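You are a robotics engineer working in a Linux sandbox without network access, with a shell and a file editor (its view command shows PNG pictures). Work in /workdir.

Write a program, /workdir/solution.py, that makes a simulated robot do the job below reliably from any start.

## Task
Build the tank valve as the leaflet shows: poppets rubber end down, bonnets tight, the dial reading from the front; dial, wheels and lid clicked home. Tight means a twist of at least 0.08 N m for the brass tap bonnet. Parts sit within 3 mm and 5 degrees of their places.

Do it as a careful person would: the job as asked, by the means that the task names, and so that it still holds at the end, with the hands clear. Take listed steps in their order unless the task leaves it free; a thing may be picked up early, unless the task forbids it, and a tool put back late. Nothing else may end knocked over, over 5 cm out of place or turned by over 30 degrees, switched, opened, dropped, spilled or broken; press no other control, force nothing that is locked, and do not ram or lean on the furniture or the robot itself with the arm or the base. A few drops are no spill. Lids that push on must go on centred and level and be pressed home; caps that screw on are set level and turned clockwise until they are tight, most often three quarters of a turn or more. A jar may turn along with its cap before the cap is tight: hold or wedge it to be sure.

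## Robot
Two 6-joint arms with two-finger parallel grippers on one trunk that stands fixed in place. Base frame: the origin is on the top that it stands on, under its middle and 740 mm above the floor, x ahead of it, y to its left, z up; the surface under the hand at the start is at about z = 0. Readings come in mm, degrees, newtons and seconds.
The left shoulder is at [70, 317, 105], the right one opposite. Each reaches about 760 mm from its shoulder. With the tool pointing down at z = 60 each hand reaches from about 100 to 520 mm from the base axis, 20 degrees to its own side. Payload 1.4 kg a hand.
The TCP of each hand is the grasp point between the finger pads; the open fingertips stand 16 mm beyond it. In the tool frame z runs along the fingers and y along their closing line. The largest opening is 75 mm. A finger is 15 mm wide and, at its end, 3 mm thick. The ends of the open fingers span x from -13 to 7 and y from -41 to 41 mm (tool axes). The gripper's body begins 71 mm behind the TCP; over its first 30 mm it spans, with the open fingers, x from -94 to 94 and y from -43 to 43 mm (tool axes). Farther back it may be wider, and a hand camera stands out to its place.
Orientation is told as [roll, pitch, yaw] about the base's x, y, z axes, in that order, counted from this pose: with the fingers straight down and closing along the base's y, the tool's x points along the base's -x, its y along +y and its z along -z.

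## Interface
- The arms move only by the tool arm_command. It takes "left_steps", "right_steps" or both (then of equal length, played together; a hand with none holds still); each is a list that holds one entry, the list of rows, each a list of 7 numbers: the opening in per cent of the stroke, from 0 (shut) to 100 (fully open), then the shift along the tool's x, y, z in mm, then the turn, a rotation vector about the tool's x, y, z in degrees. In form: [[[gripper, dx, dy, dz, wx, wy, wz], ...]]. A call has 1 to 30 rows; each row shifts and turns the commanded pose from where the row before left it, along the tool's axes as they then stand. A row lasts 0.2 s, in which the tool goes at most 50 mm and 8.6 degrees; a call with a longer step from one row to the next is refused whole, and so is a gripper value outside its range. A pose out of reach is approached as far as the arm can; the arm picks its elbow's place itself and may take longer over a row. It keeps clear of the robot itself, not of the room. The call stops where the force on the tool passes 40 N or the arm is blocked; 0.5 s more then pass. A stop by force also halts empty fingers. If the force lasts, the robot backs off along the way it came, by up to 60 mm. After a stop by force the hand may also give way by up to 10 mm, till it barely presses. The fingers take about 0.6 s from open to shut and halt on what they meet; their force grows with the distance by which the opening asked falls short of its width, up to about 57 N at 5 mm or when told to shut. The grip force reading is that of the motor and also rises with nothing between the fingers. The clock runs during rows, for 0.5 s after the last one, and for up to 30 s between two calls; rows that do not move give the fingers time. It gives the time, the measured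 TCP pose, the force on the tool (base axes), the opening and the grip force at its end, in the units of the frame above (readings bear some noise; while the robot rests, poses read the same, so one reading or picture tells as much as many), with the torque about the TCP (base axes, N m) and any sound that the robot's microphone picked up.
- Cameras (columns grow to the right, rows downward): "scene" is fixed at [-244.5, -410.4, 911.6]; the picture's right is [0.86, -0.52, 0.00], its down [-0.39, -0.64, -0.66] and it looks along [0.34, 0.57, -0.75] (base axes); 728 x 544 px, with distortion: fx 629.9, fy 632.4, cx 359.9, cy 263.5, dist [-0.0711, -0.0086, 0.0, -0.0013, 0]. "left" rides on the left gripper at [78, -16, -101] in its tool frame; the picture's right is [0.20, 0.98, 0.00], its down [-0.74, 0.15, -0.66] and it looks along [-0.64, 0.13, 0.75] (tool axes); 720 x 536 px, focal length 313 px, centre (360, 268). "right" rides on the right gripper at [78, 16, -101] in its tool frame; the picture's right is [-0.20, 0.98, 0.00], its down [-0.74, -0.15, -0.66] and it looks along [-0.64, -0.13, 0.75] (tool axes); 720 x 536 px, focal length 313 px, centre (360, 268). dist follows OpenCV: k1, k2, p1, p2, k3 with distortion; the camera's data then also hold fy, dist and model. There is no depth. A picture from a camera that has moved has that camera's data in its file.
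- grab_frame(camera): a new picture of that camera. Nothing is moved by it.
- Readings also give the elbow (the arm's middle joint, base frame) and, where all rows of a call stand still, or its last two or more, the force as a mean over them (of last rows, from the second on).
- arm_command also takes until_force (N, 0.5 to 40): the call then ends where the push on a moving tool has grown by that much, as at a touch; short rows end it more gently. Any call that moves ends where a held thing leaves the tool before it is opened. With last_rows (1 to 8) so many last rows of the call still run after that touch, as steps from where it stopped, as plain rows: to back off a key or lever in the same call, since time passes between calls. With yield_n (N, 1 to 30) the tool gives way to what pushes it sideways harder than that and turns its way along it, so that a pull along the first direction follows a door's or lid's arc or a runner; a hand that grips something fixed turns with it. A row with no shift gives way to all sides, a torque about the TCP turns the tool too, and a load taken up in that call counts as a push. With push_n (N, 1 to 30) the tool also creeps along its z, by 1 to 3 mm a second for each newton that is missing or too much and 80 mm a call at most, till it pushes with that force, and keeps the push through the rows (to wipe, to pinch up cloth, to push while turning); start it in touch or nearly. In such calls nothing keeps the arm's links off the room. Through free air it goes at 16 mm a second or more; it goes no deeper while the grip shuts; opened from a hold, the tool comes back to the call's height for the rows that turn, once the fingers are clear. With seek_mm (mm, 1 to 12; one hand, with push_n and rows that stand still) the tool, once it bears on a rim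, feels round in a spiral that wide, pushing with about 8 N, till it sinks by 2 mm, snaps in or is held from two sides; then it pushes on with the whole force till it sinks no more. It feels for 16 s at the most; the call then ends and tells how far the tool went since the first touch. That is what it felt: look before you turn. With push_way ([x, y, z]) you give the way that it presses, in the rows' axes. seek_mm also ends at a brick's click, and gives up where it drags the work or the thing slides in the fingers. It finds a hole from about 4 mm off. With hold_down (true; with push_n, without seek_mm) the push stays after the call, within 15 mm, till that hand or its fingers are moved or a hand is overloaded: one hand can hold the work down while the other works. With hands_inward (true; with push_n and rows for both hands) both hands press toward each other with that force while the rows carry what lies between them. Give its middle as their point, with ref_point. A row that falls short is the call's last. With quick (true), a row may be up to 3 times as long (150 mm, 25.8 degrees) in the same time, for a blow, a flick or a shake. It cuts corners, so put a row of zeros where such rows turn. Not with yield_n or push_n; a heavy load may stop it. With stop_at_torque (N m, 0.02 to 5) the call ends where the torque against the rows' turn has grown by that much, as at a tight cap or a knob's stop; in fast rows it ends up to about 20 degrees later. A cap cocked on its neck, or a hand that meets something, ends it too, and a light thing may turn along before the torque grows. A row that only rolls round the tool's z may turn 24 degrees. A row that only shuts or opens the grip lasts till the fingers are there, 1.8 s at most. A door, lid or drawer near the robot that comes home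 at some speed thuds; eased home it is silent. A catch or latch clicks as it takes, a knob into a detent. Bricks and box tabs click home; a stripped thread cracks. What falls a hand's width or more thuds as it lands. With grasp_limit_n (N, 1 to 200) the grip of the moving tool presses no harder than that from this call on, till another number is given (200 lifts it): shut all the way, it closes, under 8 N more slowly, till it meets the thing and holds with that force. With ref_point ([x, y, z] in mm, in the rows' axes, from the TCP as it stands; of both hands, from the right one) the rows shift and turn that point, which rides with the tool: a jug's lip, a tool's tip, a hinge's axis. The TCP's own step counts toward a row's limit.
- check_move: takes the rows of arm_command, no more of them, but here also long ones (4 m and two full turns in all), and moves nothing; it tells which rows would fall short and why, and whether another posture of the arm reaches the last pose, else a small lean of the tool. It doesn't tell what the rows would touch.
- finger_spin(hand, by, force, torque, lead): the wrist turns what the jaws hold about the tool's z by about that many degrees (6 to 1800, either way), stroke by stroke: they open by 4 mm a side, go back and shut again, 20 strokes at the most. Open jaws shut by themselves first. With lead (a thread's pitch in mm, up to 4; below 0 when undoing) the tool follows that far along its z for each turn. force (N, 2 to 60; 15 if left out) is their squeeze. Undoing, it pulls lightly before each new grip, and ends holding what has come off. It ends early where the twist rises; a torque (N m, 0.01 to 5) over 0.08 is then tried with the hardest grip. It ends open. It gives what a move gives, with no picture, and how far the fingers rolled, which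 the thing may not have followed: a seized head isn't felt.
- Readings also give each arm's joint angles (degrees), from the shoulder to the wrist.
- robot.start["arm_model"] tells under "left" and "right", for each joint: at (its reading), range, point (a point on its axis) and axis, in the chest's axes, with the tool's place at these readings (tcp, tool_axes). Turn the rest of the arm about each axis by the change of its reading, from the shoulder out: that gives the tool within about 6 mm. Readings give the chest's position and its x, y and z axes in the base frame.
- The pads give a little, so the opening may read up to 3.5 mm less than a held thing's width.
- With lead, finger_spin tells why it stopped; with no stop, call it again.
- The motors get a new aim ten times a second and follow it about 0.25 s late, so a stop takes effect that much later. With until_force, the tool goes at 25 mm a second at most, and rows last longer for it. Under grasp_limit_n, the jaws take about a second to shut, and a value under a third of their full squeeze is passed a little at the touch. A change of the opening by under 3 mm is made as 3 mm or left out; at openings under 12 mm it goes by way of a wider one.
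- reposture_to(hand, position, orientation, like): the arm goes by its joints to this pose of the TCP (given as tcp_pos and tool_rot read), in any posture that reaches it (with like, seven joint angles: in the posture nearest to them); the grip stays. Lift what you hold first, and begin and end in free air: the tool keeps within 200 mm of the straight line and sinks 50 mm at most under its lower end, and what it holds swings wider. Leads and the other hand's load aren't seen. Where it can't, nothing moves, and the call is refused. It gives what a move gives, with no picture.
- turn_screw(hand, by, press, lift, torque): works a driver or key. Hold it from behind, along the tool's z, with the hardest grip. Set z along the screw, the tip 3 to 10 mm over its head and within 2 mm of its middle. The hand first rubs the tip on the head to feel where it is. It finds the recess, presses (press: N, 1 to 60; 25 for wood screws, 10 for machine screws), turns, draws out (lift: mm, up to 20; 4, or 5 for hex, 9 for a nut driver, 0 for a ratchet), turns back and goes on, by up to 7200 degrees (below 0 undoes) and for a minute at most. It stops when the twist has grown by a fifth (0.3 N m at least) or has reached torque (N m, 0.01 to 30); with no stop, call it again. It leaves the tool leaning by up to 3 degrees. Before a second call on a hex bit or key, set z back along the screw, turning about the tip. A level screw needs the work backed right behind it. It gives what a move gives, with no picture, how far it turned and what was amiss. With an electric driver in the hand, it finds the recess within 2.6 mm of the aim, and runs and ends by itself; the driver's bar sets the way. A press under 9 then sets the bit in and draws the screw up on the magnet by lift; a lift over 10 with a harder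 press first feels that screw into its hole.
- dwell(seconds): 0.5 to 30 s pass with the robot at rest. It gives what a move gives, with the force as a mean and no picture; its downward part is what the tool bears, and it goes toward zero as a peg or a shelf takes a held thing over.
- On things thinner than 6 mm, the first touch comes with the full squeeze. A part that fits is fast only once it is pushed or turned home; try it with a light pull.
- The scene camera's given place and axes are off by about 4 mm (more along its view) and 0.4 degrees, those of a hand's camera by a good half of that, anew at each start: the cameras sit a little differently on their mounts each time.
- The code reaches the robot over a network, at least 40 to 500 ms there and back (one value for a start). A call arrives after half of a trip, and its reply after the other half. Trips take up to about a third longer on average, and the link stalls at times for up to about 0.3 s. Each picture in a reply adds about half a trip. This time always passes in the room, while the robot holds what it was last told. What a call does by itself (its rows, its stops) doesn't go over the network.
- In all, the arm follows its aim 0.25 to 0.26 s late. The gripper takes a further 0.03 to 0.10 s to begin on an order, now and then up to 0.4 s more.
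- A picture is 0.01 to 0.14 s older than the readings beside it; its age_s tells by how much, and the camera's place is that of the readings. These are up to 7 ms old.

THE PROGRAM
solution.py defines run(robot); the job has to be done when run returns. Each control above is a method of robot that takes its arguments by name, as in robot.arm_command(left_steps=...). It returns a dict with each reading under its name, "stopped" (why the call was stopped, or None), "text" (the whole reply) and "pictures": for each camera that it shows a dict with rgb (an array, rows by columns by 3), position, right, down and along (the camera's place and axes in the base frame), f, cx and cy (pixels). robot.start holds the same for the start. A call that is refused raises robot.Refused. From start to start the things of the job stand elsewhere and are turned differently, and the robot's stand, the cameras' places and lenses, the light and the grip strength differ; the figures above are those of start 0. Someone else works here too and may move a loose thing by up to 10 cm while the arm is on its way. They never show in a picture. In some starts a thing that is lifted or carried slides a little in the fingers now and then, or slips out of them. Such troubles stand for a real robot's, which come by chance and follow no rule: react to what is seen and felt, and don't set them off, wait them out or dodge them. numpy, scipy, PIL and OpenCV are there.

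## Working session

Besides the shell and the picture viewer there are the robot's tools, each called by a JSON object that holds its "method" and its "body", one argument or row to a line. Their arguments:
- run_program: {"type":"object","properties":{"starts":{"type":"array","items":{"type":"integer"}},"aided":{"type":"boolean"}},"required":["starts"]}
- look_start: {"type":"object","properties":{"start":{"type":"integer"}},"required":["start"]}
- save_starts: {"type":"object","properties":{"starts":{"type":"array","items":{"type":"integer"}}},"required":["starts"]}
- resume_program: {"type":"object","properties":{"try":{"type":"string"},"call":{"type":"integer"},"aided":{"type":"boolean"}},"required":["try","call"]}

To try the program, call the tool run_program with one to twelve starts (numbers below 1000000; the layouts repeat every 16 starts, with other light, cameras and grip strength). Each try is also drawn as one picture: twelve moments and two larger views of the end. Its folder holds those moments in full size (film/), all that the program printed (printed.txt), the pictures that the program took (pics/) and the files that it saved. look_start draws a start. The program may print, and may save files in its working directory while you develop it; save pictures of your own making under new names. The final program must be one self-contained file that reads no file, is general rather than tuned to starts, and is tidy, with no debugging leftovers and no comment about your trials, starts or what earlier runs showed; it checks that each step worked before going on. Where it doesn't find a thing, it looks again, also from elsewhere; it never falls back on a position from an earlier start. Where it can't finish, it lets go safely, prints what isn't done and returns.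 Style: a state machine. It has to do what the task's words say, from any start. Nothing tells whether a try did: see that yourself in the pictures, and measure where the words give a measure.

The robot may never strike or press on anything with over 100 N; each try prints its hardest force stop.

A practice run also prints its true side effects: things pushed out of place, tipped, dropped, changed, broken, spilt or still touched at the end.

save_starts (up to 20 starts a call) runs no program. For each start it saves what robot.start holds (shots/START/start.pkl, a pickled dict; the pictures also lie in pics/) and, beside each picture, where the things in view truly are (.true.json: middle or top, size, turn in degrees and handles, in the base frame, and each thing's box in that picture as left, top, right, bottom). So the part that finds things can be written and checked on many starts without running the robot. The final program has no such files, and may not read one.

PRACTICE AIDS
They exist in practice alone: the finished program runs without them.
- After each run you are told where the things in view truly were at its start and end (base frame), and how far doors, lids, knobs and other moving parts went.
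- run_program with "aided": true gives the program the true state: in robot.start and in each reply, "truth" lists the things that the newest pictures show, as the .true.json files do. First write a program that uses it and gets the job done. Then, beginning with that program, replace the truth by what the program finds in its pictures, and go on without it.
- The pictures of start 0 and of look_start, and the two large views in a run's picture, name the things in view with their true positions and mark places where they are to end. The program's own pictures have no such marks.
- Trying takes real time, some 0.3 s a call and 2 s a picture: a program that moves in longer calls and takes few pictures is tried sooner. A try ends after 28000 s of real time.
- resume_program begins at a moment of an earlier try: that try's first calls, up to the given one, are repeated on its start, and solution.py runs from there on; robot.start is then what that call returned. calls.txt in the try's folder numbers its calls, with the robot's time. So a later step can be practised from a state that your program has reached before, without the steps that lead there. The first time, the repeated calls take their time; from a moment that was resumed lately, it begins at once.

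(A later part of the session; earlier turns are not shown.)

```bash
cd /workdir && cat src/e_vision.py src/f_arm.py
```

```text
# --------------------------------------------------------------------------------------
# Pictures, and fitting a shape's edges to them.
# --------------------------------------------------------------------------------------

class View:
    """A picture with its lens, the camera's pose, and the things that block the sight."""

    def __init__(self, picture):
        self.rgb = np.asarray(picture["rgb"])
        self.image = cv2.GaussianBlur(self.rgb.astype(np.float32), (0, 0), 0.6)
        self.focal = np.array([picture["f"], picture.get("fy", picture["f"])], float)
        self.centre = np.array([picture["cx"], picture["cy"]], float)
        self.bend = np.asarray(picture.get("dist", np.zeros(5)), float)
        left, _, right = np.linalg.svd(np.c_[picture["right"], picture["down"], picture["along"]])
        self.camera = pose(picture["position"], left @ right)
        self.joints = None      # of the arm that took it
        self.hand = []          # what blocks the sight: (shape, pose in the camera's frame, margin)
        self.screens = []       # the same for things on the bench
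        self.maps = {}
        self.tones = None       # its colours as against those of the bench

    def pixels(self, points):
        """Where points given in the camera's frame fall."""
        plane = points[..., :2] / np.maximum(points[..., 2:], 1.0)
        if self.bend.any():
            k1, k2, p1, p2, k3 = self.bend
            x, y = plane[..., 0], plane[..., 1]
            r2 = np.minimum(x * x + y * y, 1.5)
            gain = 1 + r2 * (k1 + r2 * (k2 + r2 * k3))
            plane = np.stack([x * gain + 2 * p1 * x * y + p2 * (r2 + 2 * x * x),
                              y * gain + p1 * (r2 + 2 * y * y) + 2 * p2 * x * y], axis=-1)
        return plane * self.focal + self.centre

    def project(self, points):
        return self.pixels(carry(inverse(self.camera), points))

    def rays(self, pixels):
        matrix = np.array([[self.focal[0], 0, self.centre[0]],
                           [0, self.focal[1], self.centre[1]], [0, 0, 1]])
        plane = cv2.undistortPoints(np.reshape(pixels, (-1, 1, 2)).astype(float), matrix, self.bend)
        return np.c_[plane[:, 0], np.ones(len(plane))] @ self.camera[:3, :3].T

    def on_level(self, pixels, height):
        """Where the pixels' rays meet the level plane at a height."""
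        rays, eye = self.rays(pixels), self.camera[:3, 3]
        return eye + rays * (height - eye[2]) / np.minimum(rays[:, 2:], -1e-3)

    def inside(self, pixels, border=3):
        size = np.array(self.rgb.shape[1::-1])
        return ((pixels >= border) & (pixels <= size - 1 - border)).all(axis=-1)

    def shows(self, points):
        """Which points, given in the camera's frame, are in the picture and not blocked."""
        clear = self.inside(self.pixels(points)) & (points[:, 2] > 20)
        for shape, frame, margin in self.hand + self.screens:
            local = inverse(frame)
            clear[clear] = ~shape.hides(carry(local, points[clear]), local[:3, 3], margin)
        return clear

    def sample(self, pixels, image=None):
        image = self.image if image is None else image
        grid = pixels.reshape(len(pixels), -1, 2).astype(np.float32)
        values = cv2.remap(image, grid, None, cv2.INTER_LINEAR, borderMode=cv2.BORDER_REPLICATE)
        return values.reshape(pixels.shape[:-1] + image.shape[2:])

    def outline(self, shape, placed, gap=3.0):
        """The edge points of a shape (placed in the camera's frame), their pixels and normals."""
        eye = inverse(placed)[:3, 3]
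        scale = norm(eye - shape.middle) / self.focal[0]
        points, directions = shape.edges(eye, gap * scale)
        seen = self.shows(carry(placed, points))
        points, directions = points[seen], directions[seen]
        pixels = self.pixels(carry(placed, points))
        along = self.pixels(carry(placed, points + 0.1 * scale * directions)) - pixels
        keep = np.linalg.norm(along, axis=1) > 0.03
        return points[keep], pixels[keep], unit(along[keep]) @ np.array([[0, 1], [-1, 0]])

    def nearest_edges(self, pixels, normals, reach):
        """How far along each normal the likeliest edge lies, and its contrast."""
        offsets = np.arange(-reach - 1.5, reach + 1.6, 0.5)
        sideways = normals @ np.array([[0, 1], [-1, 0]])
        grid = (pixels[:, None, None] + offsets[:, None, None] * normals[:, None, None]
                + np.array([-1.4, 0, 1.4])[:, None] * sideways[:, None, None])
        profile = self.sample(grid).mean(axis=2)
        slope = np.linalg.norm(profile[:, 2:] - profile[:, :-2], axis=2)
        contrast = slope / np.sqrt(profile[:, 1:-1].mean(axis=2) + 15)
        before, here, after = slope[:, :-2], slope[:, 1:-1], slope[:, 2:]
        offsets, contrast = offsets[2:-2], contrast[:, 1:-1]
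        merit = np.where((here >= before) & (here > after), contrast, 0)
        merit = np.minimum(merit, 3.0) * np.exp(-0.5 * (offsets / (0.7 * reach)) ** 2)
        best = (np.arange(len(pixels)), merit.argmax(axis=1))
        bend = np.minimum(before[best] - 2 * here[best] + after[best], -1e-6)
        fine = np.clip(0.25 * (before[best] - after[best]) / bend, -0.25, 0.25)
        return offsets[best[1]] + fine, np.where(merit[best] > 0, contrast[best], 0)


@dataclass
class Fit:
    pose: np.ndarray
    quality: float              # share of the outline that has an edge on it
    points: int
    information: np.ndarray     # about a step in the shape's own frame, from the edges alone


def fit_shape(shape, start, views, slack, reaches=(8, 5, 3, 2, 1.5), gap=3.0, expected=None):
    """Move a shape from a first pose until its edges lie on those in the pictures.

    slack: how far the pose may be from the expected one (or else from the first one), as six
    numbers in the shape's frame or as their covariance. reaches: in pixels, one for each round.
    """
    slack = np.asarray(slack, float)
    prior = np.diag(slack ** -2.0) if slack.ndim == 1 else np.linalg.inv(slack)
    current, expected = start, first_of(expected, start)
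    for reach in reaches:
        slopes, misses, contrasts = [], [], []
        for view in views:
            placed = inverse(view.camera) @ current
            points, pixels, normals = view.outline(shape, placed, gap)
            if len(points) < 4:
                continue
            miss, contrast = view.nearest_edges(pixels, normals, reach)
            slopes.append(np.stack([
                np.sum((view.pixels(carry(placed @ from_step(step), points)) - pixels) * normals, 1)
                for step in 0.01 * np.eye(6)], axis=1) / 0.01)
            misses.append(miss)
            contrasts.append(contrast)
        if sum(map(len, misses)) < 12:
            return Fit(start, 0.0, 0, np.zeros((6, 6)))
        slope, miss, contrast = np.vstack(slopes), np.concatenate(misses), np.concatenate(contrasts)
        trust = np.clip((contrast - 0.2) / 0.8, 0, 1) / 0.9 ** 2
        step, away = np.zeros(6), to_step(inverse(expected) @ current)
        for width in np.linspace(1.0, 0.3, 6) * reach:
            weight = trust / (1 + ((miss - slope @ step) / width) ** 2) ** 2
            information = slope.T @ (slope * weight[:, None])
            step = np.linalg.solve(information + prior, slope.T @ (weight * miss) - prior @ away)
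        current = current @ from_step(step)
    on_edge = np.clip((contrast - 0.2) / 0.4, 0, 1) * np.exp(-0.5 * ((miss - slope @ step) / 0.8) ** 2)
    return Fit(current, float(on_edge.mean()), len(miss), information)


def edge_maps(view, spread):
    """For eight directions of the normal: how clear an edge lies near each pixel."""
    if spread not in view.maps:
        image = cv2.GaussianBlur(view.image, (0, 0), 0.7)
        scale = 1 / np.sqrt(image.mean(axis=2) + 15)
        dx, dy = (cv2.Sobel(image, cv2.CV_32F, *order, scale=0.125) for order in ((1, 0), (0, 1)))
        xx, xy, yy = (np.sum(a * b, axis=2) * scale ** 2 for a, b in ((dx, dx), (dx, dy), (dy, dy)))
        strength = np.clip((np.sqrt(xx + yy) - 0.12) / 0.6, 0, 1)
        kernel = cv2.getStructuringElement(cv2.MORPH_ELLIPSE, (2 * spread + 1,) * 2)
        maps = []
        for angle in np.arange(8) * np.pi / 8:
            c, s = math.cos(angle), math.sin(angle)
            share = (c * c * xx + 2 * c * s * xy + s * s * yy) / (xx + yy + 1e-9)
            plain = cv2.dilate((strength * share ** 3).astype(np.float32), kernel)
            maps.append(cv2.GaussianBlur(plain, (0, 0), 0.5 * spread + 0.3))
        view.maps[spread] = np.array(maps)
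    return view.maps[spread]


def search_shape(view, shape, poses, shifts, keep=3, spread=2):
    """Try a shape at the poses, each with every shift, and return the best few as (score, pose)."""
    maps, to_camera, found = edge_maps(view, spread), inverse(view.camera), []
    height, width = maps.shape[1:]
    moves = shifts @ to_camera[:3, :3].T
    for start in poses:
        points, _, normals = view.outline(shape, to_camera @ start, gap=5.0)
        if len(points) < 10:
            continue
        thin = slice(None, None, 1 + len(points) // 200)
        points, normals = points[thin], normals[thin]
        bins = np.round(np.arctan2(normals[:, 1], normals[:, 0]) * 8 / np.pi).astype(int) % 8
        pixels = np.round(view.pixels(carry(to_camera @ start, points) + moves[:, None])).astype(int)
        scores = maps[bins, np.clip(pixels[..., 1], 0, height - 1),
                      np.clip(pixels[..., 0], 0, width - 1)].mean(axis=1)
        found.append((float(scores.max()), shifted(start, shifts[scores.argmax()])))
    return sorted(found, key=lambda item: -item[0])[:keep]


def level_shifts(reach, step, heights=(0.0,)):
    span = np.arange(-(reach // step), reach // step + 1) * step
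    return np.array([(x, y, z) for x in span for y in span for z in heights
                     if math.hypot(x, y) <= reach + 1e-6], float)


# --------------------------------------------------------------------------------------
# One arm: its calls to the robot, and the errors of its readings.
# --------------------------------------------------------------------------------------

class Setback(Exception):
    """A step did not go as planned."""


@dataclass
class Load:
    thing: Thing
    grip: Grip
    pose: np.ndarray    # in the tool's frame
    taken: np.ndarray   # the same when it was taken
    width: float        # what the opening read then

    @property
    def pinch(self):
        return pose((0, 0, FINGERTIP - self.grip.bite))

    @property
    def slide(self):
        """How far it has shifted and turned at the pinch since it was taken."""
        step = to_step(inverse(self.pinch) @ self.pose @ inverse(self.taken) @ self.pinch)
        return norm(step[:3]), norm(step[3:])


class Arm:
    """Poses are true ones unless they are called readings. joints are what the motors tell."""

    def __init__(self, robot, name):
        self.robot, self.name = robot, name
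        self.side = 1 if name == "right" else -1
        self.clicked = False    # whether something was heard to click home, and not to pop out again
        self.note(robot.start)
        self.opening = STROKE
        self.offsets, self.mount, self.stand = np.zeros(6), camera_mount(self.side), np.eye(4)
        self.sightings = []     # of the valve: joints, the camera in the valve's frame, weights
        self.tcp_seen = None    # in the camera's frame
        self.load = None

    def note(self, reply):
        rotation = Rotation.from_euler("xyz", reply[self.name + "_tool_rot"], degrees=True)
        self.reading = pose(reply[self.name + "_tcp_pos"], rotation.as_matrix() @ DOWNWARD)
        self.joints = np.delete(np.array(reply[self.name + "_joint angles"], float), 2)
        finer = solve_joints(self.side, self.reading)[0]
        if np.abs(finer - self.joints).max() < 1:
            self.joints = finer
        self.width = float(reply[self.name + "_grip_width"])
        self.force = np.array(reply[self.name + "_contact_force"], float)
        for sound in re.findall(r"\b(snap|click|pop)s?\b", reply.get("text", "").partition("heard")[2]):
            self.clicked = sound != "pop"

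    def frames(self, joints):
        joints = joints + self.offsets
        return [self.stand @ frame for frame in links(self.side, joints + sag(joints))]

    def joints_for(self, tools):
        joints = solve_joints(self.side, inverse(self.stand) @ np.asarray(tools))
        return joints - sag(joints) - self.offsets

    @property
    def tool(self):
        return self.frames(self.joints)[-1][0]

    @property
    def camera(self):
        return self.tool @ self.mount

    @property
    def slipped(self):
        return self.width < self.load.width - max(2.0, 0.2 * self.load.width)

    def look(self):
        view = View(self.robot.grab_frame(camera=self.name)["pictures"][self.name])
        view.camera, view.joints = self.camera, self.joints
        if self.load:
            self.load.thing.pose = self.tool @ self.load.pose
        view.hand = [(gripper_shape(round(self.width)), inverse(self.mount), 1.5)]
        return view

    # Calibration ----------------------------------------------------------------------

    def find_fingers(self):
        """See where the camera sits on the hand, from the outline of the open fingers."""
        view, nominal = self.look(), camera_mount(self.side)
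        view.camera, view.hand = nominal, []
        shape = finger_edges(self.side, self.width)
        depths = [pose(nominal[:3, 2] * depth) for depth in range(-9, 10, 2)]
        (_, start), = search_shape(view, shape, depths, level_shifts(6, 0.6) @ nominal[:3, :3].T, 1)
        fit = fit_shape(shape, start, [view], [5, 5, 5, .1, .1, .1], (4, 3, 2, 1.5))
        if fit.quality > 0.55:
            self.tcp_seen = carry(inverse(nominal), fit.pose[:3, 3])
        return self.tcp_seen is not None

    def assume(self, errors, tilt):
        """Take on errors of the joints' zeros, the camera's mount and the foot. The foot's shift
        is told by the error that it leaves at the home pose, where the readings are about true."""
        self.offsets, self.mount = errors[:6], camera_mount(self.side) @ from_step(errors[6:12])
        self.stand = pose(rotation=turn(np.r_[tilt + errors[15:17], 0]))
        home = links(self.side, HOME)[-1][0, :3, 3] + errors[12:15]
        self.stand = shifted(self.stand, home - self.frames(HOME)[-1][0, :3, 3])

    def misses(self, valve):
        """What the arm's errors leave unexplained of all that its camera saw, in spreads."""
        found = [] if self.tcp_seen is None else (inverse(self.mount)[:3, 3] - self.tcp_seen) / 0.25
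        if not self.sightings:
            return found
        joints, seen, weights = map(np.array, zip(*self.sightings))
        off = seen @ np.linalg.inv(self.frames(joints)[-1] @ self.mount) @ valve
        steps = np.c_[off[:, :3, 3], Rotation.from_matrix(off[:, :3, :3]).as_rotvec(degrees=True)]
        return np.r_[found, np.einsum("nij,nj->ni", weights, steps).ravel()]

    # Moves ----------------------------------------------------------------------------

    def send(self, readings, **options):
        """Command the poses, one a row. Returns why the robot stopped early, if it did."""
        rows = [[100 * self.opening / STROKE] + to_step(inverse(before) @ after).round(3).tolist()
                for before, after in zip([self.reading] + readings, readings)]
        for part in np.array_split(rows, math.ceil(len(rows) / 30)):
            reply = self.robot.arm_command(**{self.name + "_steps": [part.tolist()]}, **options)
            self.note(reply)
            if reply["stopped"]:
                break
        if self.load and self.slipped:
            raise Setback(f"the {self.load.thing.kind.name} has slipped out of the fingers")
        return reply["stopped"]

    def follow(self, waypoints):
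        """Go through rows of joint angles, evenly in between, and ease in and out."""
        path = joint_path([self.joints, *waypoints], 1.0)
        tools = links(self.side, path)[-1]
        turns = np.einsum("nij,nij->n", tools[1:, :3, :3], tools[:-1, :3, :3])
        effort = np.maximum(np.linalg.norm(np.diff(tools[:, :3, 3], axis=0), axis=1) / 40,
                            np.degrees(np.arccos(np.clip((turns - 1) / 2, -1, 1))) / 7.5)
        effort = np.r_[0, np.cumsum(effort + 1e-6)] * (1.6 if self.load else 1.0)
        paces = np.r_[0.4, 0.7, np.ones(max(0, math.ceil(effort[-1] - 1.9))), 0.55, 0.25]
        marks = np.cumsum(paces) / paces.sum() * effort[-1]
        rows = np.stack([np.interp(marks, effort, column) for column in path.T], axis=1)
        return self.send(list(links(self.side, rows)[-1]))

    def reaches(self, tool):
        return joint_room(self.joints_for(tool))[0] > 0

    def glide(self, tool, pace=15.0, **options):
        """Go straight to a pose, by so many mm a row."""
        if not self.reaches(tool):
            raise Setback(f"the {self.name} arm cannot reach that pose")
        step = to_step(inverse(self.reading) @ links(self.side, self.joints_for(tool))[-1][0])
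        count = max(1, math.ceil(max(norm(step[:3]) / pace, norm(step[3:]) / 5)))
        return self.send([self.reading @ from_step(step * k / count) for k in range(1, count + 1)],
                         **options)

    def settle(self, tool, point, within, tries=5):
        """Correct the hand's pose until a point of it is where it would be with the tool at that pose."""
        for _ in range(tries):
            if norm((carry(tool, point) - carry(self.tool, point)) * (1, 1, 0.3)) < within:
                break
            self.glide(tool)

    def short_of(self, tool):
        """How far the fingertips are from where they would be with the tool at a pose."""
        return norm(carry(tool, UP * FINGERTIP) - carry(self.tool, UP * FINGERTIP))

    def lower(self):
        """Go straight down until the hand bears on something, as far as the arm reaches."""
        while self.reaches(raised(self.tool, -20)) and self.tool[2, 3] > 0:
            height = self.tool[2, 3]
            if self.glide(raised(self.tool, -20), 4, until_force=8) or self.tool[2, 3] > height - 5:
                break

    def rise(self, height, pace=8.0):
        """Go up, as far as the arm reaches."""
        while height > 3 and not self.reaches(withdrawn(self.tool, height)):
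            height -= 3
        if height > 3:
            self.glide(withdrawn(self.tool, height), pace)

    def set_fingers(self, opening, **options):
        self.opening = float(np.clip(opening, 0, STROKE))
        return self.send([self.reading] * 3, **options)

    def pause(self):
        self.note(self.robot.dwell(seconds=1.5))

    def relax(self):
        """Give way to the force on the hand, so that it does not spring when it lets go."""
        for _ in range(3):
            if norm(self.force) > 6:
                self.glide(shifted(self.tool, self.force / 3), 3)

    def press(self, force):
        """Press straight down, harder and harder up to a force, until there is a click."""
        for push in force * np.array([0.45, 0.75, 1.0]):
            if not self.clicked:
                self.glide(raised(self.tool, -6 - 0.8 * push), 2.5, until_force=push)
                self.relax()

    def seek(self, width):
        """Feel round under the held part for the hole that it has missed."""
        self.send([self.reading] * 3, push_n=9, seek_mm=width, push_way=(-self.tool[2, :3]).round(3).tolist())
        self.relax()

    def swing(self, axis, angle, pitch=0.0, torque=None, pace=7.5):
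        """Turn the hand about the z of a frame, by so many degrees a row, along a thread with a pitch.
        Returns whether the twist rose to the torque."""
        angles = np.linspace(0, angle, math.ceil(abs(angle) / pace + 0.01) + 1)[1:]
        joints = self.joints_for([axis @ flat(0, 0, pitch * yaw / 360, yaw) @ inverse(axis) @ self.tool for yaw in angles])
        if joint_room(joints).min() <= 0:
            raise Setback(f"the {self.name} arm cannot turn that far")
        stopped = self.send(list(links(self.side, joints)[-1]), **({"stop_at_torque": torque} if torque else {}))
        if stopped and "torque" not in stopped:
            raise Setback(f"the {self.name} hand was stopped as it turned ({stopped})")
        return bool(stopped)


class Calibration:
    """The errors of both arms and the valve's place, as all sights of the valve show them."""

    ARM_SPREAD = [1.5, 1.5, 1.5, 4, 3, 4, 2, 2, 4, .3, .3, .3, 1.5, 1.5, 1.5, .25, .25]
    SPREAD = np.array([12, 12, 1.5, 1, 1.2] + 2 * ARM_SPREAD)      # valve, tilt, arms

    def __init__(self, arms, valve):
        self.arms, self.valve, self.first_pose = arms, valve, valve.pose
        self.errors = np.zeros(len(self.SPREAD))

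    def misses(self, errors):
        self.valve.pose = self.first_pose @ flat(errors[0], errors[1], 0, errors[2])
        for arm, own in zip(self.arms, errors[5:].reshape(2, -1)):
            arm.assume(own, errors[3:5])
        return np.concatenate([errors / self.SPREAD] + [arm.misses(self.valve.pose) for arm in self.arms])

    def add(self, arm, view, fit):
        spread = np.linalg.inv(fit.information + 1e-4 * np.eye(6)) + np.diag([.2] * 3 + [.01] * 3)
        arm.sightings.append((view.joints, inverse(fit.pose) @ view.camera,
                              np.linalg.cholesky(np.linalg.inv(spread)).T))
        self.errors = least_squares(self.misses, self.errors, loss="soft_l1", f_scale=2.0,
                                    x_scale=self.SPREAD, ftol=1e-3).x
        self.misses(self.errors)


def joint_path(waypoints, spacing):
    """Rows of joint angles along straight legs, at most a spacing apart."""
    legs = [np.linspace(a, b, math.ceil(np.abs(b - a).max() / spacing) + 1)[1:]
            for a, b in zip(waypoints, waypoints[1:])]
    return np.vstack([waypoints[0], *legs, waypoints[-1]])
```

```bash
cd /workdir && cat src/g_bench.py src/i_plan.py src/j_search.py
```

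```text
# --------------------------------------------------------------------------------------
# What stands on the bench, and ways for the arms that keep clear of it.
# --------------------------------------------------------------------------------------

PARKED = np.array([0.0, -20, 58, 80, 90, 0])
TALLEST_PART, SMALL_PART = 80.0, 45.0
BENCH_LOW, BENCH_HIGH = (-380.0, -770.0), (440.0, 680.0)    # from the valve; walls are behind and to the right
FAR = 60.0      # gaps wider than this are not told apart


def ball_gaps(balls, others):
    """For each row of balls, the least gap to the others (one set, or a set for each row)."""
    spans = np.linalg.norm(balls[:, :, None, :3] - others[..., None, :, :3], axis=-1)
    return (spans - balls[:, :, None, 3] - others[..., None, :, 3]).min(axis=(1, 2))


class Bench:
    def __init__(self, arms):
        self.arms = arms
        self.things = [Thing(STAND, np.eye(4), seated=True)]
        self.valve = None
        self.ground = []        # places where things have stood
        self.dice = np.random.default_rng(0)

    def find(self, kind, seated=False):
        return [thing for thing in self.things if thing.kind is kind and thing.seated == seated]

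    def missing(self):
        return [kind for kind, count in LOOSE_THINGS.items()
                if sum(thing.kind is kind for thing in self.things) < count]

    @property
    def unseen_height(self):
        """Up to here things may stand that are not known."""
        return TALLEST_PART if HOUSING in self.missing() else SMALL_PART

    def base(self, step):
        return self.find(step.base, seated=True)[0]

    def within(self, points):
        """Which points lie where loose things can be: on the bench, and not behind the leaflet."""
        places = carry(inverse(self.valve.pose), points)[..., :2]
        inside = ((places - 10 > BENCH_LOW) & (places + 10 < BENCH_HIGH)).all(axis=-1)
        for leaflet in self.find(LEAFLET, seated=True):
            x, y, _ = np.moveaxis(carry(inverse(leaflet.pose), points), -1, 0)
            inside &= (x < -95) | (np.abs(y) > 205)
        return inside

    def floor(self, points):
        """The height of the bench, or of the known things on it, under each point."""
        places = np.reshape(points, (-1, 3)) * (1, 1, 0)
        heights = np.zeros(len(places))
        for thing in self.things:
            if thing.kind not in (STAND, LEAFLET) and (thing.seated or thing.kind is BLOCK):
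                local, shape = inverse(thing.pose), thing.kind.shape
                near = np.flatnonzero(np.linalg.norm((places - thing.middle)[:, :2], axis=1) < shape.radius)
                for solid in shape.solids:
                    shares = solid.crossing(carry(local, places[near]), carry(local, thing.middle + UP * 1e5), 0.0)
                    heights[near] = np.maximum(heights[near], shares * 1e5)
        return heights.reshape(np.shape(points)[:-1])

    def carries(self, support, thing):
        """Whether a thing lies on the valve or the block, or against it."""
        return (support.seated and support.kind is not LEAFLET or support.kind is BLOCK) and support.kind.shape.distance(
            carry(inverse(support.pose), thing.middle[None]))[0] < thing.kind.shape.radius

    def gap(self, point, skip=()):
        return self.gaps(np.r_[point, 0][None], skip)

    def free_spots(self, thing, count=14):
        """Places with room for a thing, within the stretch of bench that things were seen on."""
        anchors = [self.valve.pose[:2, 3]] + [foot(arm.side)[:2, 3] for arm in self.arms]
        outline = ConvexHull(np.array(self.ground + anchors)).equations
        spots = np.array([(x, y, 20.0) for x in range(120, 520, 30) for y in range(-510, 511, 30)])
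        spots = spots[(spots[:, :2] @ outline[:, :2].T + outline[:, 2]).max(axis=1) < 0]
        room = np.min([other.kind.shape.distance(carry(inverse(other.pose), spots))
                       for other in self.things if other is not thing], axis=0)
        room -= thing.kind.shape.size[:2].max() / 2
        found = []
        for index in np.argsort(-room):
            if room[index] > 20 and all(norm(spots[index, :2] - spot) > 65 for spot in found):
                found.append(spots[index, :2])
        return found[:count]

    def gaps(self, balls, skip=()):
        """For each row of balls, the least gap to the things and to the walls."""
        centres, radii = balls[..., :3].reshape(-1, 3), balls[..., 3].ravel()
        gaps = np.full(len(centres), FAR)
        if self.valve:
            x, y, _ = carry(inverse(self.valve.pose), centres).T
            gaps = np.minimum(gaps, np.minimum(BENCH_HIGH[0] - x, y - BENCH_LOW[1]) - radii)
        for thing in self.things:
            if thing in skip:
                continue
            shape, local = thing.kind.shape, carry(inverse(thing.pose), centres)
            near = np.flatnonzero(shape.box_distance(local) - radii < np.minimum(gaps, FAR / 2))
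            if len(near):
                gaps[near] = np.minimum(gaps[near], shape.distance(local[near]) - radii[near])
        return gaps.reshape(balls.shape[:-1]).min(axis=-1)

    def room(self, arm, joints, width, skip=(), load=None, alone=False):
        """For each row of joint angles: the arm's gap to things, and its height over the bench.

        alone: reckon with the other arm parked, wherever it is now.
        """
        *body, tools = arm.frames(joints)
        hand = gripper_balls(arm.side, round(width))
        if load:
            skin, skip = carry(load.pose, load.thing.kind.shape.skin), [load.thing]
            hand = np.vstack([hand, np.c_[skin, np.ones(len(skin))]])
        hand = place_balls(tools, hand)
        body = [place_balls(frames, balls) for frames, balls in zip(body, LINK_BALLS)]
        moving = np.concatenate([hand] + body[1:], axis=1)
        coarse = moving[:, (moving[0, :, 3] > 7) | (np.arange(moving.shape[1]) % 5 == 0)]
        other = next(each for each in self.arms if each is not arm)
        *others, other_tool = other.frames(PARKED if alone else other.joints)
        other_hand = gripper_balls(other.side, round(other.width))
        standing = np.vstack([place_balls(f, balls)[0] for f, balls in zip(others, LINK_BALLS)]
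                             + [place_balls(other_tool, other_hand[other_hand[:, 3] > 12][::2])[0]])
        gaps = [self.gaps(moving, skip), ball_gaps(coarse, standing),
                ball_gaps(hand[:, hand[0, :, 3] > 7], body[0])]
        return np.min(gaps, axis=0), (moving[..., 2] - moving[..., 3]).min(axis=1)

    def risen(self, arm, joints, height):
        """Joint angles that lift the tool to a height, leaning outward as far as that takes."""
        tool = arm.frames(joints)[-1][0]
        if tool[2, 3] >= height:
            return joints
        outward = unit((tool[:3, 3] - foot(arm.side)[:3, 3]) * (1, 1, 0))
        options = arm.joints_for([
            pose(np.r_[tool[:2, 3], height] - outward * pull, turn(np.cross(outward, UP) * lean) @ tool[:3, :3])
            for lean in range(0, 70, 6) for pull in (0, 30, 70)])
        options = options[joint_room(options) > 3]
        return options[np.abs(options - joints).sum(axis=1).argmin()] if len(options) else joints

    def usual_routes(self, arm, goal):
        """Lists of waypoints to a goal: straight, by way of greater heights, and with the arm folded."""
        routes = [[goal]]
        for height in (120, 160, 210, 270):
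            first, last = self.risen(arm, arm.joints, height), self.risen(arm, goal, height)
            routes += [[first, goal], [last, goal], [first, last, goal]]
        for share in (0.3, 0.6, 1.0):
            fold = share * np.array([0, 1, 1, 1, 0.5, 0])
            routes.append([first, first + (PARKED - first) * fold, last + (PARKED - last) * fold, last, goal])
        return routes

    def detour(self, start, goal, free):
        """Waypoints round what is in the way, from random trees that grow from both ends till they meet."""
        trees = [[[start]], [[goal]]]
        lowest, highest = np.min([start, goal, PARKED], axis=0) - 15, np.max([start, goal, PARKED], axis=0) + 15
        for count in range(300):
            target = np.clip(self.dice.uniform(lowest - count / 4, highest + count / 4), JOINT_LOW + 8, JOINT_HIGH - 8)
            for tree in trees[::1 if count % 2 else -1]:
                chain = tree[np.abs([chain[-1] - target for chain in tree]).sum(axis=1).argmin()]
                path = joint_path([chain[-1], target], 2.5)
                clear = np.r_[free(path), False].argmin()
                target = target if clear == len(path) else path[int(0.8 * clear)]
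                tree.append(chain + [target])
            if clear == len(path):
                points, route = trees[0][-1] + trees[1][-1][::-1], [start]
                while route[-1] is not goal:
                    route.append(next((point for point in points[:0:-1]
                                       if free(joint_path([route[-1], point], 2.5)).all()), goal))
                return route[1:]
        return [goal]

    def route(self, arm, goal):
        """Waypoints from where the arm is to the goal, with as much room as is to be had."""
        def room(path):
            gap, height = self.room(arm, path, max(arm.width, arm.opening), load=arm.load)
            return np.minimum(gap * (0.6 if arm.load else 1.0), height - self.unseen_height), height

        def cost(route):
            gap, height = room(joint_path([arm.joints, *route], 2.0))
            costs = height / 15 if arm.load else 20 * np.maximum(1 - height / TALLEST_PART, 0)
            costs += 35 * np.maximum(1 - gap / wanted, 0) ** 2 + 200 * np.maximum(1 - 3 * gap / wanted, 0)
            return route_length(arm.joints, route) + costs.sum() if gap.min() > least else math.inf

        wanted = 15 if len(arm.sightings) > 2 else 40
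        least = min(wanted / 3, room(np.array([arm.joints, goal]))[0].min() - 1.5)
        best = min(self.usual_routes(arm, goal), key=cost)
        if cost(best) == math.inf:
            best = min((self.detour(arm.joints, goal, lambda path: room(path)[0] > least + margin)
                        for margin in (0.2, 0.2, 1.0)), key=cost)
        return best if cost(best) < math.inf else None

    def travel(self, arm, goal):
        def short_by():
            step = to_step(inverse(arm.tool) @ arm.frames(goal)[-1][0])
            return max(norm(step[:3]), 2 * norm(step[3:]))

        if short_by() < 5:
            return
        waypoints = self.route(arm, goal) if joint_room(goal) > 0 else None
        if waypoints is None:
            raise Setback(f"there is no clear way for the {arm.name} arm")
        stopped = arm.follow(waypoints)
        if not stopped and (short_by() > 8 or norm(arm.force) > 6):
            arm.pause()
        if stopped or short_by() > 15:
            raise Setback(f"the {arm.name} arm did not arrive ({stopped})")

    def vantages(self, arm, target, distances, count=1500, room=25.0, alone=False):
        """Rows of joint angles from which the camera looks down on a point, past the fingers."""
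        draw = lambda low, high: self.dice.uniform(low, high, count)
        bearing = heading(target - foot(arm.side)[:3, 3])
        tools = (hinges(2, bearing + draw(-30, 30)) @ hinges(1, -draw(-15, 85))
                 @ hinges(0, draw(-40, 40)) @ hinges(2, draw(-115, 115)) @ pose(rotation=DOWNWARD))
        rays = unit(np.c_[draw(-0.15, 0.15), draw(-0.5, -0.38), np.ones(count)])
        spots = carry(arm.mount, rays * draw(*distances)[:, None])
        tools[:, :3, 3] = target - np.einsum("nij,nj->ni", tools[:, :3, :3], spots)
        joints = arm.joints_for(tools)
        steep = unit((tools @ arm.mount)[:, :3, 3] - target)[:, 2] > 0.55
        joints = joints[steep & (joint_room(joints) > 6)][:120]
        if not len(joints):
            return joints
        gap, height = self.room(arm, joints, max(arm.width, arm.opening), alone=alone)
        return joints[(gap > room) & (height > self.unseen_height + room)]


def route_length(start, waypoints):
    legs = np.abs(np.diff([start, *waypoints], axis=0)) * (1.3, 1.3, 1, 0.7, 0.7, 0.7)
    return float(np.linalg.norm(legs, axis=1).sum())


# --------------------------------------------------------------------------------------
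# Choosing the arm and the grip for a part, and a stop on the bench where one grip won't do.
# --------------------------------------------------------------------------------------

LIFT = 45.0         # a part is taken from this far above, and lifted as far
PLAY = 22.0         # by so much the fingers stand wider than a part before they take it
LET_GO = 9.0        # and by so much when they let go of it, or where there is no room for more
HAND_LIFT = 25.0    # an empty hand comes down on a part in its place from this far above
STOP_COST, NARROW_COST = 15.0, 20.0


@dataclass
class Move:
    arm: Arm
    thing: Thing
    grip: Grip
    start: np.ndarray   # the thing's pose when it is taken, turned so as to suit the grip
    goal: np.ndarray    # and when it is let go
    final: bool         # whether that is its place on the valve
    cost: float


def cheapest(moves):
    return min((move for move in moves if move and move.cost < np.inf), key=lambda move: move.cost, default=None)


def upright_enough(tools):
    return (tools[:, 2, 2] < -0.35) & (np.abs(tools[:, 2, 1]) < 0.6)


def squeeze_cost(gaps):
    return np.where(gaps > 0.8, 12 / np.maximum(gaps, 0.8) ** 1.5, np.inf)


def strain(arm, tools, lift):
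    """The cost of holding the tool at each pose and lifting it from there; inf if out of reach."""
    costs = np.full(len(tools), np.inf)
    sound = np.flatnonzero(upright_enough(tools))
    if len(sound):
        tools = tools[sound]
        sight = -tools[:, 2, :3] @ unit((-78, 0, 125))
        out = np.linalg.norm(tools[:, :2, 3] - foot(arm.side)[:2, 3], axis=1)
        costs[sound] = 40 * np.maximum(0.65 - sight, 0) ** 2 + 50 * tools[:, 2, 1] ** 2 + (np.maximum(175 - out, 0) / 15) ** 2
        for height in (0, lift):
            room = joint_room(arm.joints_for(withdrawn(tools, height)))
            costs[sound] += np.where(room > 3, (np.maximum(14 - room, 0) / 9) ** 2, np.inf)
    return costs


class Planner:
    def __init__(self, bench):
        self.bench = bench
        self.failed = []    # arms and poses of their tools that came to nothing

    def misgivings(self, arm, tools):
        """The cost of trying again what has come to nothing."""
        return sum(12 * np.exp(-np.sum(((tools - tool)[..., :3, :] / (0.6, 0.6, 0.6, 40)) ** 2, axis=(-2, -1)))
                   for other, tool in self.failed if other is arm)

    def access(self, arm, poses, grips, play, lift, skip=()):
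        """The cost of having a hand at a thing, by the thing's pose and the grip."""
        tools = (poses[:, None] @ np.array([grip.tool for grip in grips])).reshape(-1, 4, 4)
        widths = np.tile(np.minimum([grip.width + play for grip in grips], STROKE), len(poses))
        costs = strain(arm, tools, lift)
        for width in np.unique(widths[np.isfinite(costs)]):
            chosen = np.flatnonzero(np.isfinite(costs) & (widths == width))
            _, first, same = np.unique(tools[chosen].round(2).reshape(-1, 16) + 0.0, axis=0,
                                       return_index=True, return_inverse=True)
            gaps = np.full(len(first), FAR)
            for height in (0, 0.3 * lift, lift):
                clear = np.flatnonzero(gaps > 0)
                for some in np.array_split(clear, len(clear) // 400 + 1) if len(clear) else ():
                    joints = arm.joints_for(withdrawn(tools[chosen[first[some]]], height))
                    gaps[some] = np.minimum(gaps[some], np.minimum(*self.bench.room(arm, joints, width, skip, alone=True)))
            costs[chosen] += squeeze_cost(gaps[same.ravel()])
        return (costs + self.misgivings(arm, tools)).reshape(len(poses), -1)

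    def picks(self, arm, thing):
        """The costs of taking a thing, by its turn and the grip. The camera should see it from above it."""
        grips, poses = thing.kind.grips, thing.pose @ thing.turns
        costs = self.access(arm, poses, grips, PLAY, LIFT)
        if costs.min() > NARROW_COST:
            costs = np.minimum(costs, self.access(arm, poses, grips, LET_GO, LIFT) + NARROW_COST)
        costs += [grip.cost for grip in grips]
        turns, usable = np.nonzero(costs < np.inf)
        if len(usable):
            tools = poses[turns] @ np.array([grips[index].tool for index in usable])
            eyes = (withdrawn(tools, LIFT) @ arm.mount)[:, :3, 3]
            sights = np.linspace(thing.middle, eyes, 20, axis=1)[:, 3:]
            gaps = self.bench.gaps(np.concatenate([sights, np.zeros_like(sights[..., :1])], axis=2), [thing])
            costs[turns, usable] += np.interp(gaps, (3, 10), (40, 0))
        return costs

    def opening(self, move):
        """How wide the fingers are to stand before they take the thing."""
        wide, narrow = (self.access(move.arm, move.start[None], [move.grip], play, LIFT) for play in (PLAY, LET_GO))
        return min(move.grip.width + (LET_GO if narrow + NARROW_COST < wide else PLAY), STROKE)

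    def drops(self, arm, thing, goals, grips, lift, final):
        """The costs of leaving a thing, by the goal and the grip. A part goes in best under an upright hand."""
        costs = [25 * (1 + grip.spot[2, 2]) if grip.cost < ROUGH else np.inf for grip in grips] if final else 0
        return self.access(arm, goals, grips, LET_GO, lift, [thing]) + costs

    def move_to(self, thing, picks, goals, lift, final):
        """The best move of a thing to one of the goals, if there is any."""
        moves = []
        for arm, costs in zip(self.bench.arms, picks):
            usable = np.flatnonzero(costs.min(axis=0) < np.inf)
            if len(usable):
                grips, costs = [thing.kind.grips[index] for index in usable], costs[:, usable]
                totals = self.drops(arm, thing, goals, grips, lift, final) + costs.min(axis=0)
                goal, grip = np.unravel_index(totals.argmin(), totals.shape)
                moves.append(Move(arm, thing, grips[grip], thing.pose @ thing.turns[costs[:, grip].argmin()], goals[goal],
                                  final, totals.min() + apart(thing.pose, goals[goal]) / 200))
        return cheapest(moves)

    def stops(self, thing, rests):
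        """Poses in which a thing could be put down, and the rest that each of them has."""
        found = [(flat(*spot, 0, yaw) @ rest, index) for spot in self.bench.free_spots(thing)
                 for index, rest in enumerate(rests) for yaw in range(0, 360, 30)]
        stops, ways = np.array([stop for stop, _ in found]).reshape(-1, 4, 4), np.array([way for _, way in found], int)
        skin = thing.kind.shape.skin
        clear = self.bench.gaps(place_balls(stops, np.c_[skin, np.ones(len(skin))]), [thing]) > 15
        return stops[clear], ways[clear]

    def holds(self, kind, stops, ways):
        """The rough costs of having a hand at a thing on the open bench, by arm, stop and grip."""
        own = np.array([grip.tool for grip in kind.grips])
        costs = np.full((len(self.bench.arms), len(stops), len(own)), np.inf)
        for way in np.unique(ways):
            placed = place_balls(kind.rests[way] @ own, gripper_balls(1, 30))
            low = squeeze_cost((placed[..., 2] - placed[..., 3]).min(axis=1))
            usable = np.flatnonzero(np.isfinite(low) & upright_enough(kind.rests[way] @ own))
            tools = stops[ways == way, None] @ own[usable]
            for each, arm in zip(costs, self.bench.arms):
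                each[np.ix_(ways == way, usable)] = low[usable] + strain(arm, tools.reshape(-1, 4, 4), LIFT).reshape(tools.shape[:2])
        return costs

    def stopover(self, thing, picks, goals, lift):
        """The best move to a free spot on the bench from which the thing gets to a goal, in some more moves."""
        kind, arms = thing.kind, self.bench.arms
        stops, ways = self.stops(thing, kind.rests[:1] if thing.upright else kind.rests)
        if not len(stops):
            return None
        holds = self.holds(kind, stops, ways)
        takes = holds + [grip.cost for grip in kind.grips]
        last = np.array([self.drops(arm, thing, goals, kind.grips, lift, True).min(axis=0) for arm in arms])
        barred = np.where((ways > 0) & (kind is DIAL), np.inf, 0)
        values = STOP_COST + barred + (takes + last[:, None]).min(axis=(0, 2))
        for _ in range(3):
            onward = (holds + values[:, None]).min(axis=1)
            values = np.minimum(values, STOP_COST + (takes + onward[:, None]).min(axis=(0, 2)))
        totals = (holds + np.min(picks, axis=1)[:, None]).min(axis=(0, 2)) + values
        moves = []
        for index in np.argsort(totals)[:min(30, np.isfinite(totals).sum())]:
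            if any(move.cost < totals[index] + 6 for move in moves):
                break
            move = self.move_to(thing, picks, stops[index:index + 1], LIFT, False)
            if move:
                now, thing.pose = thing.pose, stops[index]
                again = np.min([self.picks(arm, thing) for arm in arms], axis=1)
                move.cost += STOP_COST + np.min(again + np.minimum(onward, last + barred[index]))
                thing.pose = now
                moves.append(move)
        return cheapest(moves)

    def put_down(self, move):
        """The best move that frees a hand of what it holds: to a free spot, or back to where it was."""
        arm, thing = move.arm, move.thing
        stops, ways = self.stops(thing, thing.kind.rests)
        stops, ways = np.vstack([stops, move.start[None]]), np.r_[ways, 1]
        grips = [move.grip, replace(move.grip, spot=inverse(arm.load.pose) @ arm.load.pinch)]
        costs = (self.access(arm, stops, grips, LET_GO, LIFT, [thing]) + (STOP_COST + 10, 0)
                 + (STOP_COST * (ways > 0) + np.linalg.norm(stops[:, :2, 3] - arm.tool[:2, 3], axis=1) / 100)[:, None])
        stop, grip = np.unravel_index(costs.argmin(), costs.shape) if costs.min() < np.inf else (-1, 0)
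        return Move(arm, thing, grips[grip], move.start, stops[stop], False, 0.0)

    def landing(self, move):
        """The tool's pose that sets the held thing down: as level as the hand has room for, if it has slid."""
        arm, held, planned = move.arm, move.arm.load.pose, inverse(move.grip.tool)
        lowest = lambda frame: carry(frame, move.thing.kind.shape.corners)[:, 2].min()
        for share in (1.0, 0.75, 0.5, 0.25, 0.0):
            tool = move.goal @ inverse(planned @ from_step(share * to_step(inverse(planned) @ held)))
            tool = raised(tool, lowest(move.goal) - lowest(tool @ held))
            joints = arm.joints_for([tool, withdrawn(tool, LIFT)])
            if joint_room(joints).min() > 2 and np.min(self.bench.room(arm, joints, arm.width, [move.thing])) > 0:
                return tool
        return raised(move.goal @ move.grip.tool, max(0.0, lowest(move.goal) - lowest(move.goal @ move.grip.tool @ held)))

    def handle(self, thing, seat, grips, play, sweeps):
        """The best move that has a hand at a part in its place, and turns it by one of the sweeps."""
        moves = []
        for arm, sweep in itertools.product(self.bench.arms, sweeps):
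            poses = np.array([seat @ flat(0, 0, 0, yaw) for yaw in np.linspace(0, sweep, round(abs(sweep) / 15) + 1)])
            costs = self.access(arm, poses, grips, play, HAND_LIFT, [thing]).max(axis=0) + [4 * grip.cost for grip in grips]
            moves.append(Move(arm, thing, grips[costs.argmin()], seat, seat @ flat(0, 0, 0, sweep), True,
                              costs.min() + 10 * sweeps.index(sweep)))
        return cheapest(moves)

    def rescue(self, step, later_steps):
        """A move that brings a part for a later step out of a place where this step would shut it in."""
        placed = Thing(step.kind, step.seat(self.bench.base(step).pose, step.home), True)
        for later in later_steps:
            for thing in self.bench.find(later.kind):
                picks = [self.picks(arm, thing) for arm in self.bench.arms]
                self.bench.things.append(placed)
                shut_in = np.min([self.picks(arm, thing) for arm in self.bench.arms]) > np.min(picks) + ROUGH
                self.bench.things.pop()
                move = shut_in and self.stopover(thing, picks, later.goals(placed.pose), later.lift)
                if move:
                    return move
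        return None

    def plan(self, step, things):
        """The best next move for a step, with one of the things that would do for it."""
        goals = step.goals(self.bench.base(step).pose)
        picks = {thing: [self.picks(arm, thing) for arm in self.bench.arms] for thing in things}
        direct = cheapest(self.move_to(thing, picks[thing], goals, step.lift, True)
                          for thing in things if thing.upright or thing.kind is not DIAL)
        if direct and direct.cost < 25:
            return direct
        return cheapest([direct] + [self.stopover(thing, picks[thing], goals, step.lift) for thing in things])

# --------------------------------------------------------------------------------------
# Where to look next for things that are missing.
# --------------------------------------------------------------------------------------

class Search:
    """The hope that a missing thing is at each of some places: cells of the bench, and leads."""

    def __init__(self, bench, centre, spreads, fallen=False):
        """spreads: pairs of a distance from the centre and the hope for a cell within it."""
        self.bench = bench
        cells = CELLS[::6, ::6].reshape(-1, 3)
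        reach = np.min([np.linalg.norm(cells - foot(arm.side)[:3, 3], axis=1) for arm in bench.arms], axis=0)
        cells = cells[(reach < 780) & bench.within(cells)]
        self.places = cells + np.outer(12 + fallen * bench.floor(cells), UP)
        away = np.linalg.norm(cells[:, :2] - centre[:2], axis=1)
        self.hope = sum(share / (1 + (away / radius) ** 8) for radius, share in spreads)
        self.limits = np.full(len(cells), 5.0 if fallen else 8.0)   # the doubt at which a look tells nothing
        self.sides = np.zeros_like(cells)                           # from where a lead was last seen
        self.kinds = [None] * len(cells)

    def chances(self, camera):
        """How likely a hand's camera at a pose is to show well enough what is at each place."""
        local, eye = carry(inverse(camera), self.places), camera[:3, 3]
        x, y = (local[:, :2] / np.maximum(local[:, 2:], 1)).T
        open_sight = (np.abs(x) < 1.05) & (-0.78 < y) & (y < 0.5) & ((y < -0.2) | (np.abs(x) > 0.45 + 0.6 * y))
        fresh = np.where(np.sum(unit(eye - self.places) * self.sides, axis=1) < 0.9, 1.0, 0.4)
        return open_sight * fresh * np.clip(2 - 2 * doubt_from(eye, self.places) / self.limits, 0, 1)

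    def looked(self, view, leads):
        if view.joints is not None:
            shown = view.shows(carry(inverse(view.camera), self.places))
            self.hope *= 1 - self.chances(view.camera) * np.where(shown, 0.85, 0.4)
        for lead in leads:
            kind, place = lead.thing.kind, lead.thing.middle
            near = np.flatnonzero(np.linalg.norm(self.places - place, axis=1) < 35)
            index = next((index for index in near if self.kinds[index] is kind), len(self.kinds))
            if index == len(self.kinds):
                self.places, self.sides = np.vstack([self.places, place]), np.vstack([self.sides, UP])
                self.hope, self.limits = np.r_[self.hope, 700 * (lead.score - LIKELY) + 10], np.r_[self.limits, 3.5]
                self.kinds.append(kind)
            elif lead.thing.doubt < 2.5:
                self.places[index], self.hope[index] = place, 3 * self.hope[index]
            self.sides[index] = unit(view.camera[:3, 3] - place)

    def next_look(self):
        """The arm and the joint angles that promise the most for the way."""
        missing = [None] + self.bench.missing()
        taken = self.bench.gaps(np.c_[self.places, np.zeros(len(self.places))][:, None]) < 1
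        hope = self.hope * [kind in missing for kind in self.kinds] * ~taken + 1e-12
        options = []
        for index in self.bench.dice.choice(len(hope), 8, p=hope ** 1.5 / np.sum(hope ** 1.5)):
            for arm in self.bench.arms:
                rows = self.bench.vantages(arm, self.places[index], (170, 400), 400, alone=True)[:25]
                for joints, tool in zip(rows, arm.frames(rows)[-1] if len(rows) else ()):
                    gain = hope @ self.chances(tool @ arm.mount)
                    options.append((gain / (400 + route_length(arm.joints, [joints])), arm, joints))
        if not options:
            self.hope **= 0.5
            raise Setback("no arm can look where things may be")
        return max(options, key=lambda option: option[0])[1:]
```

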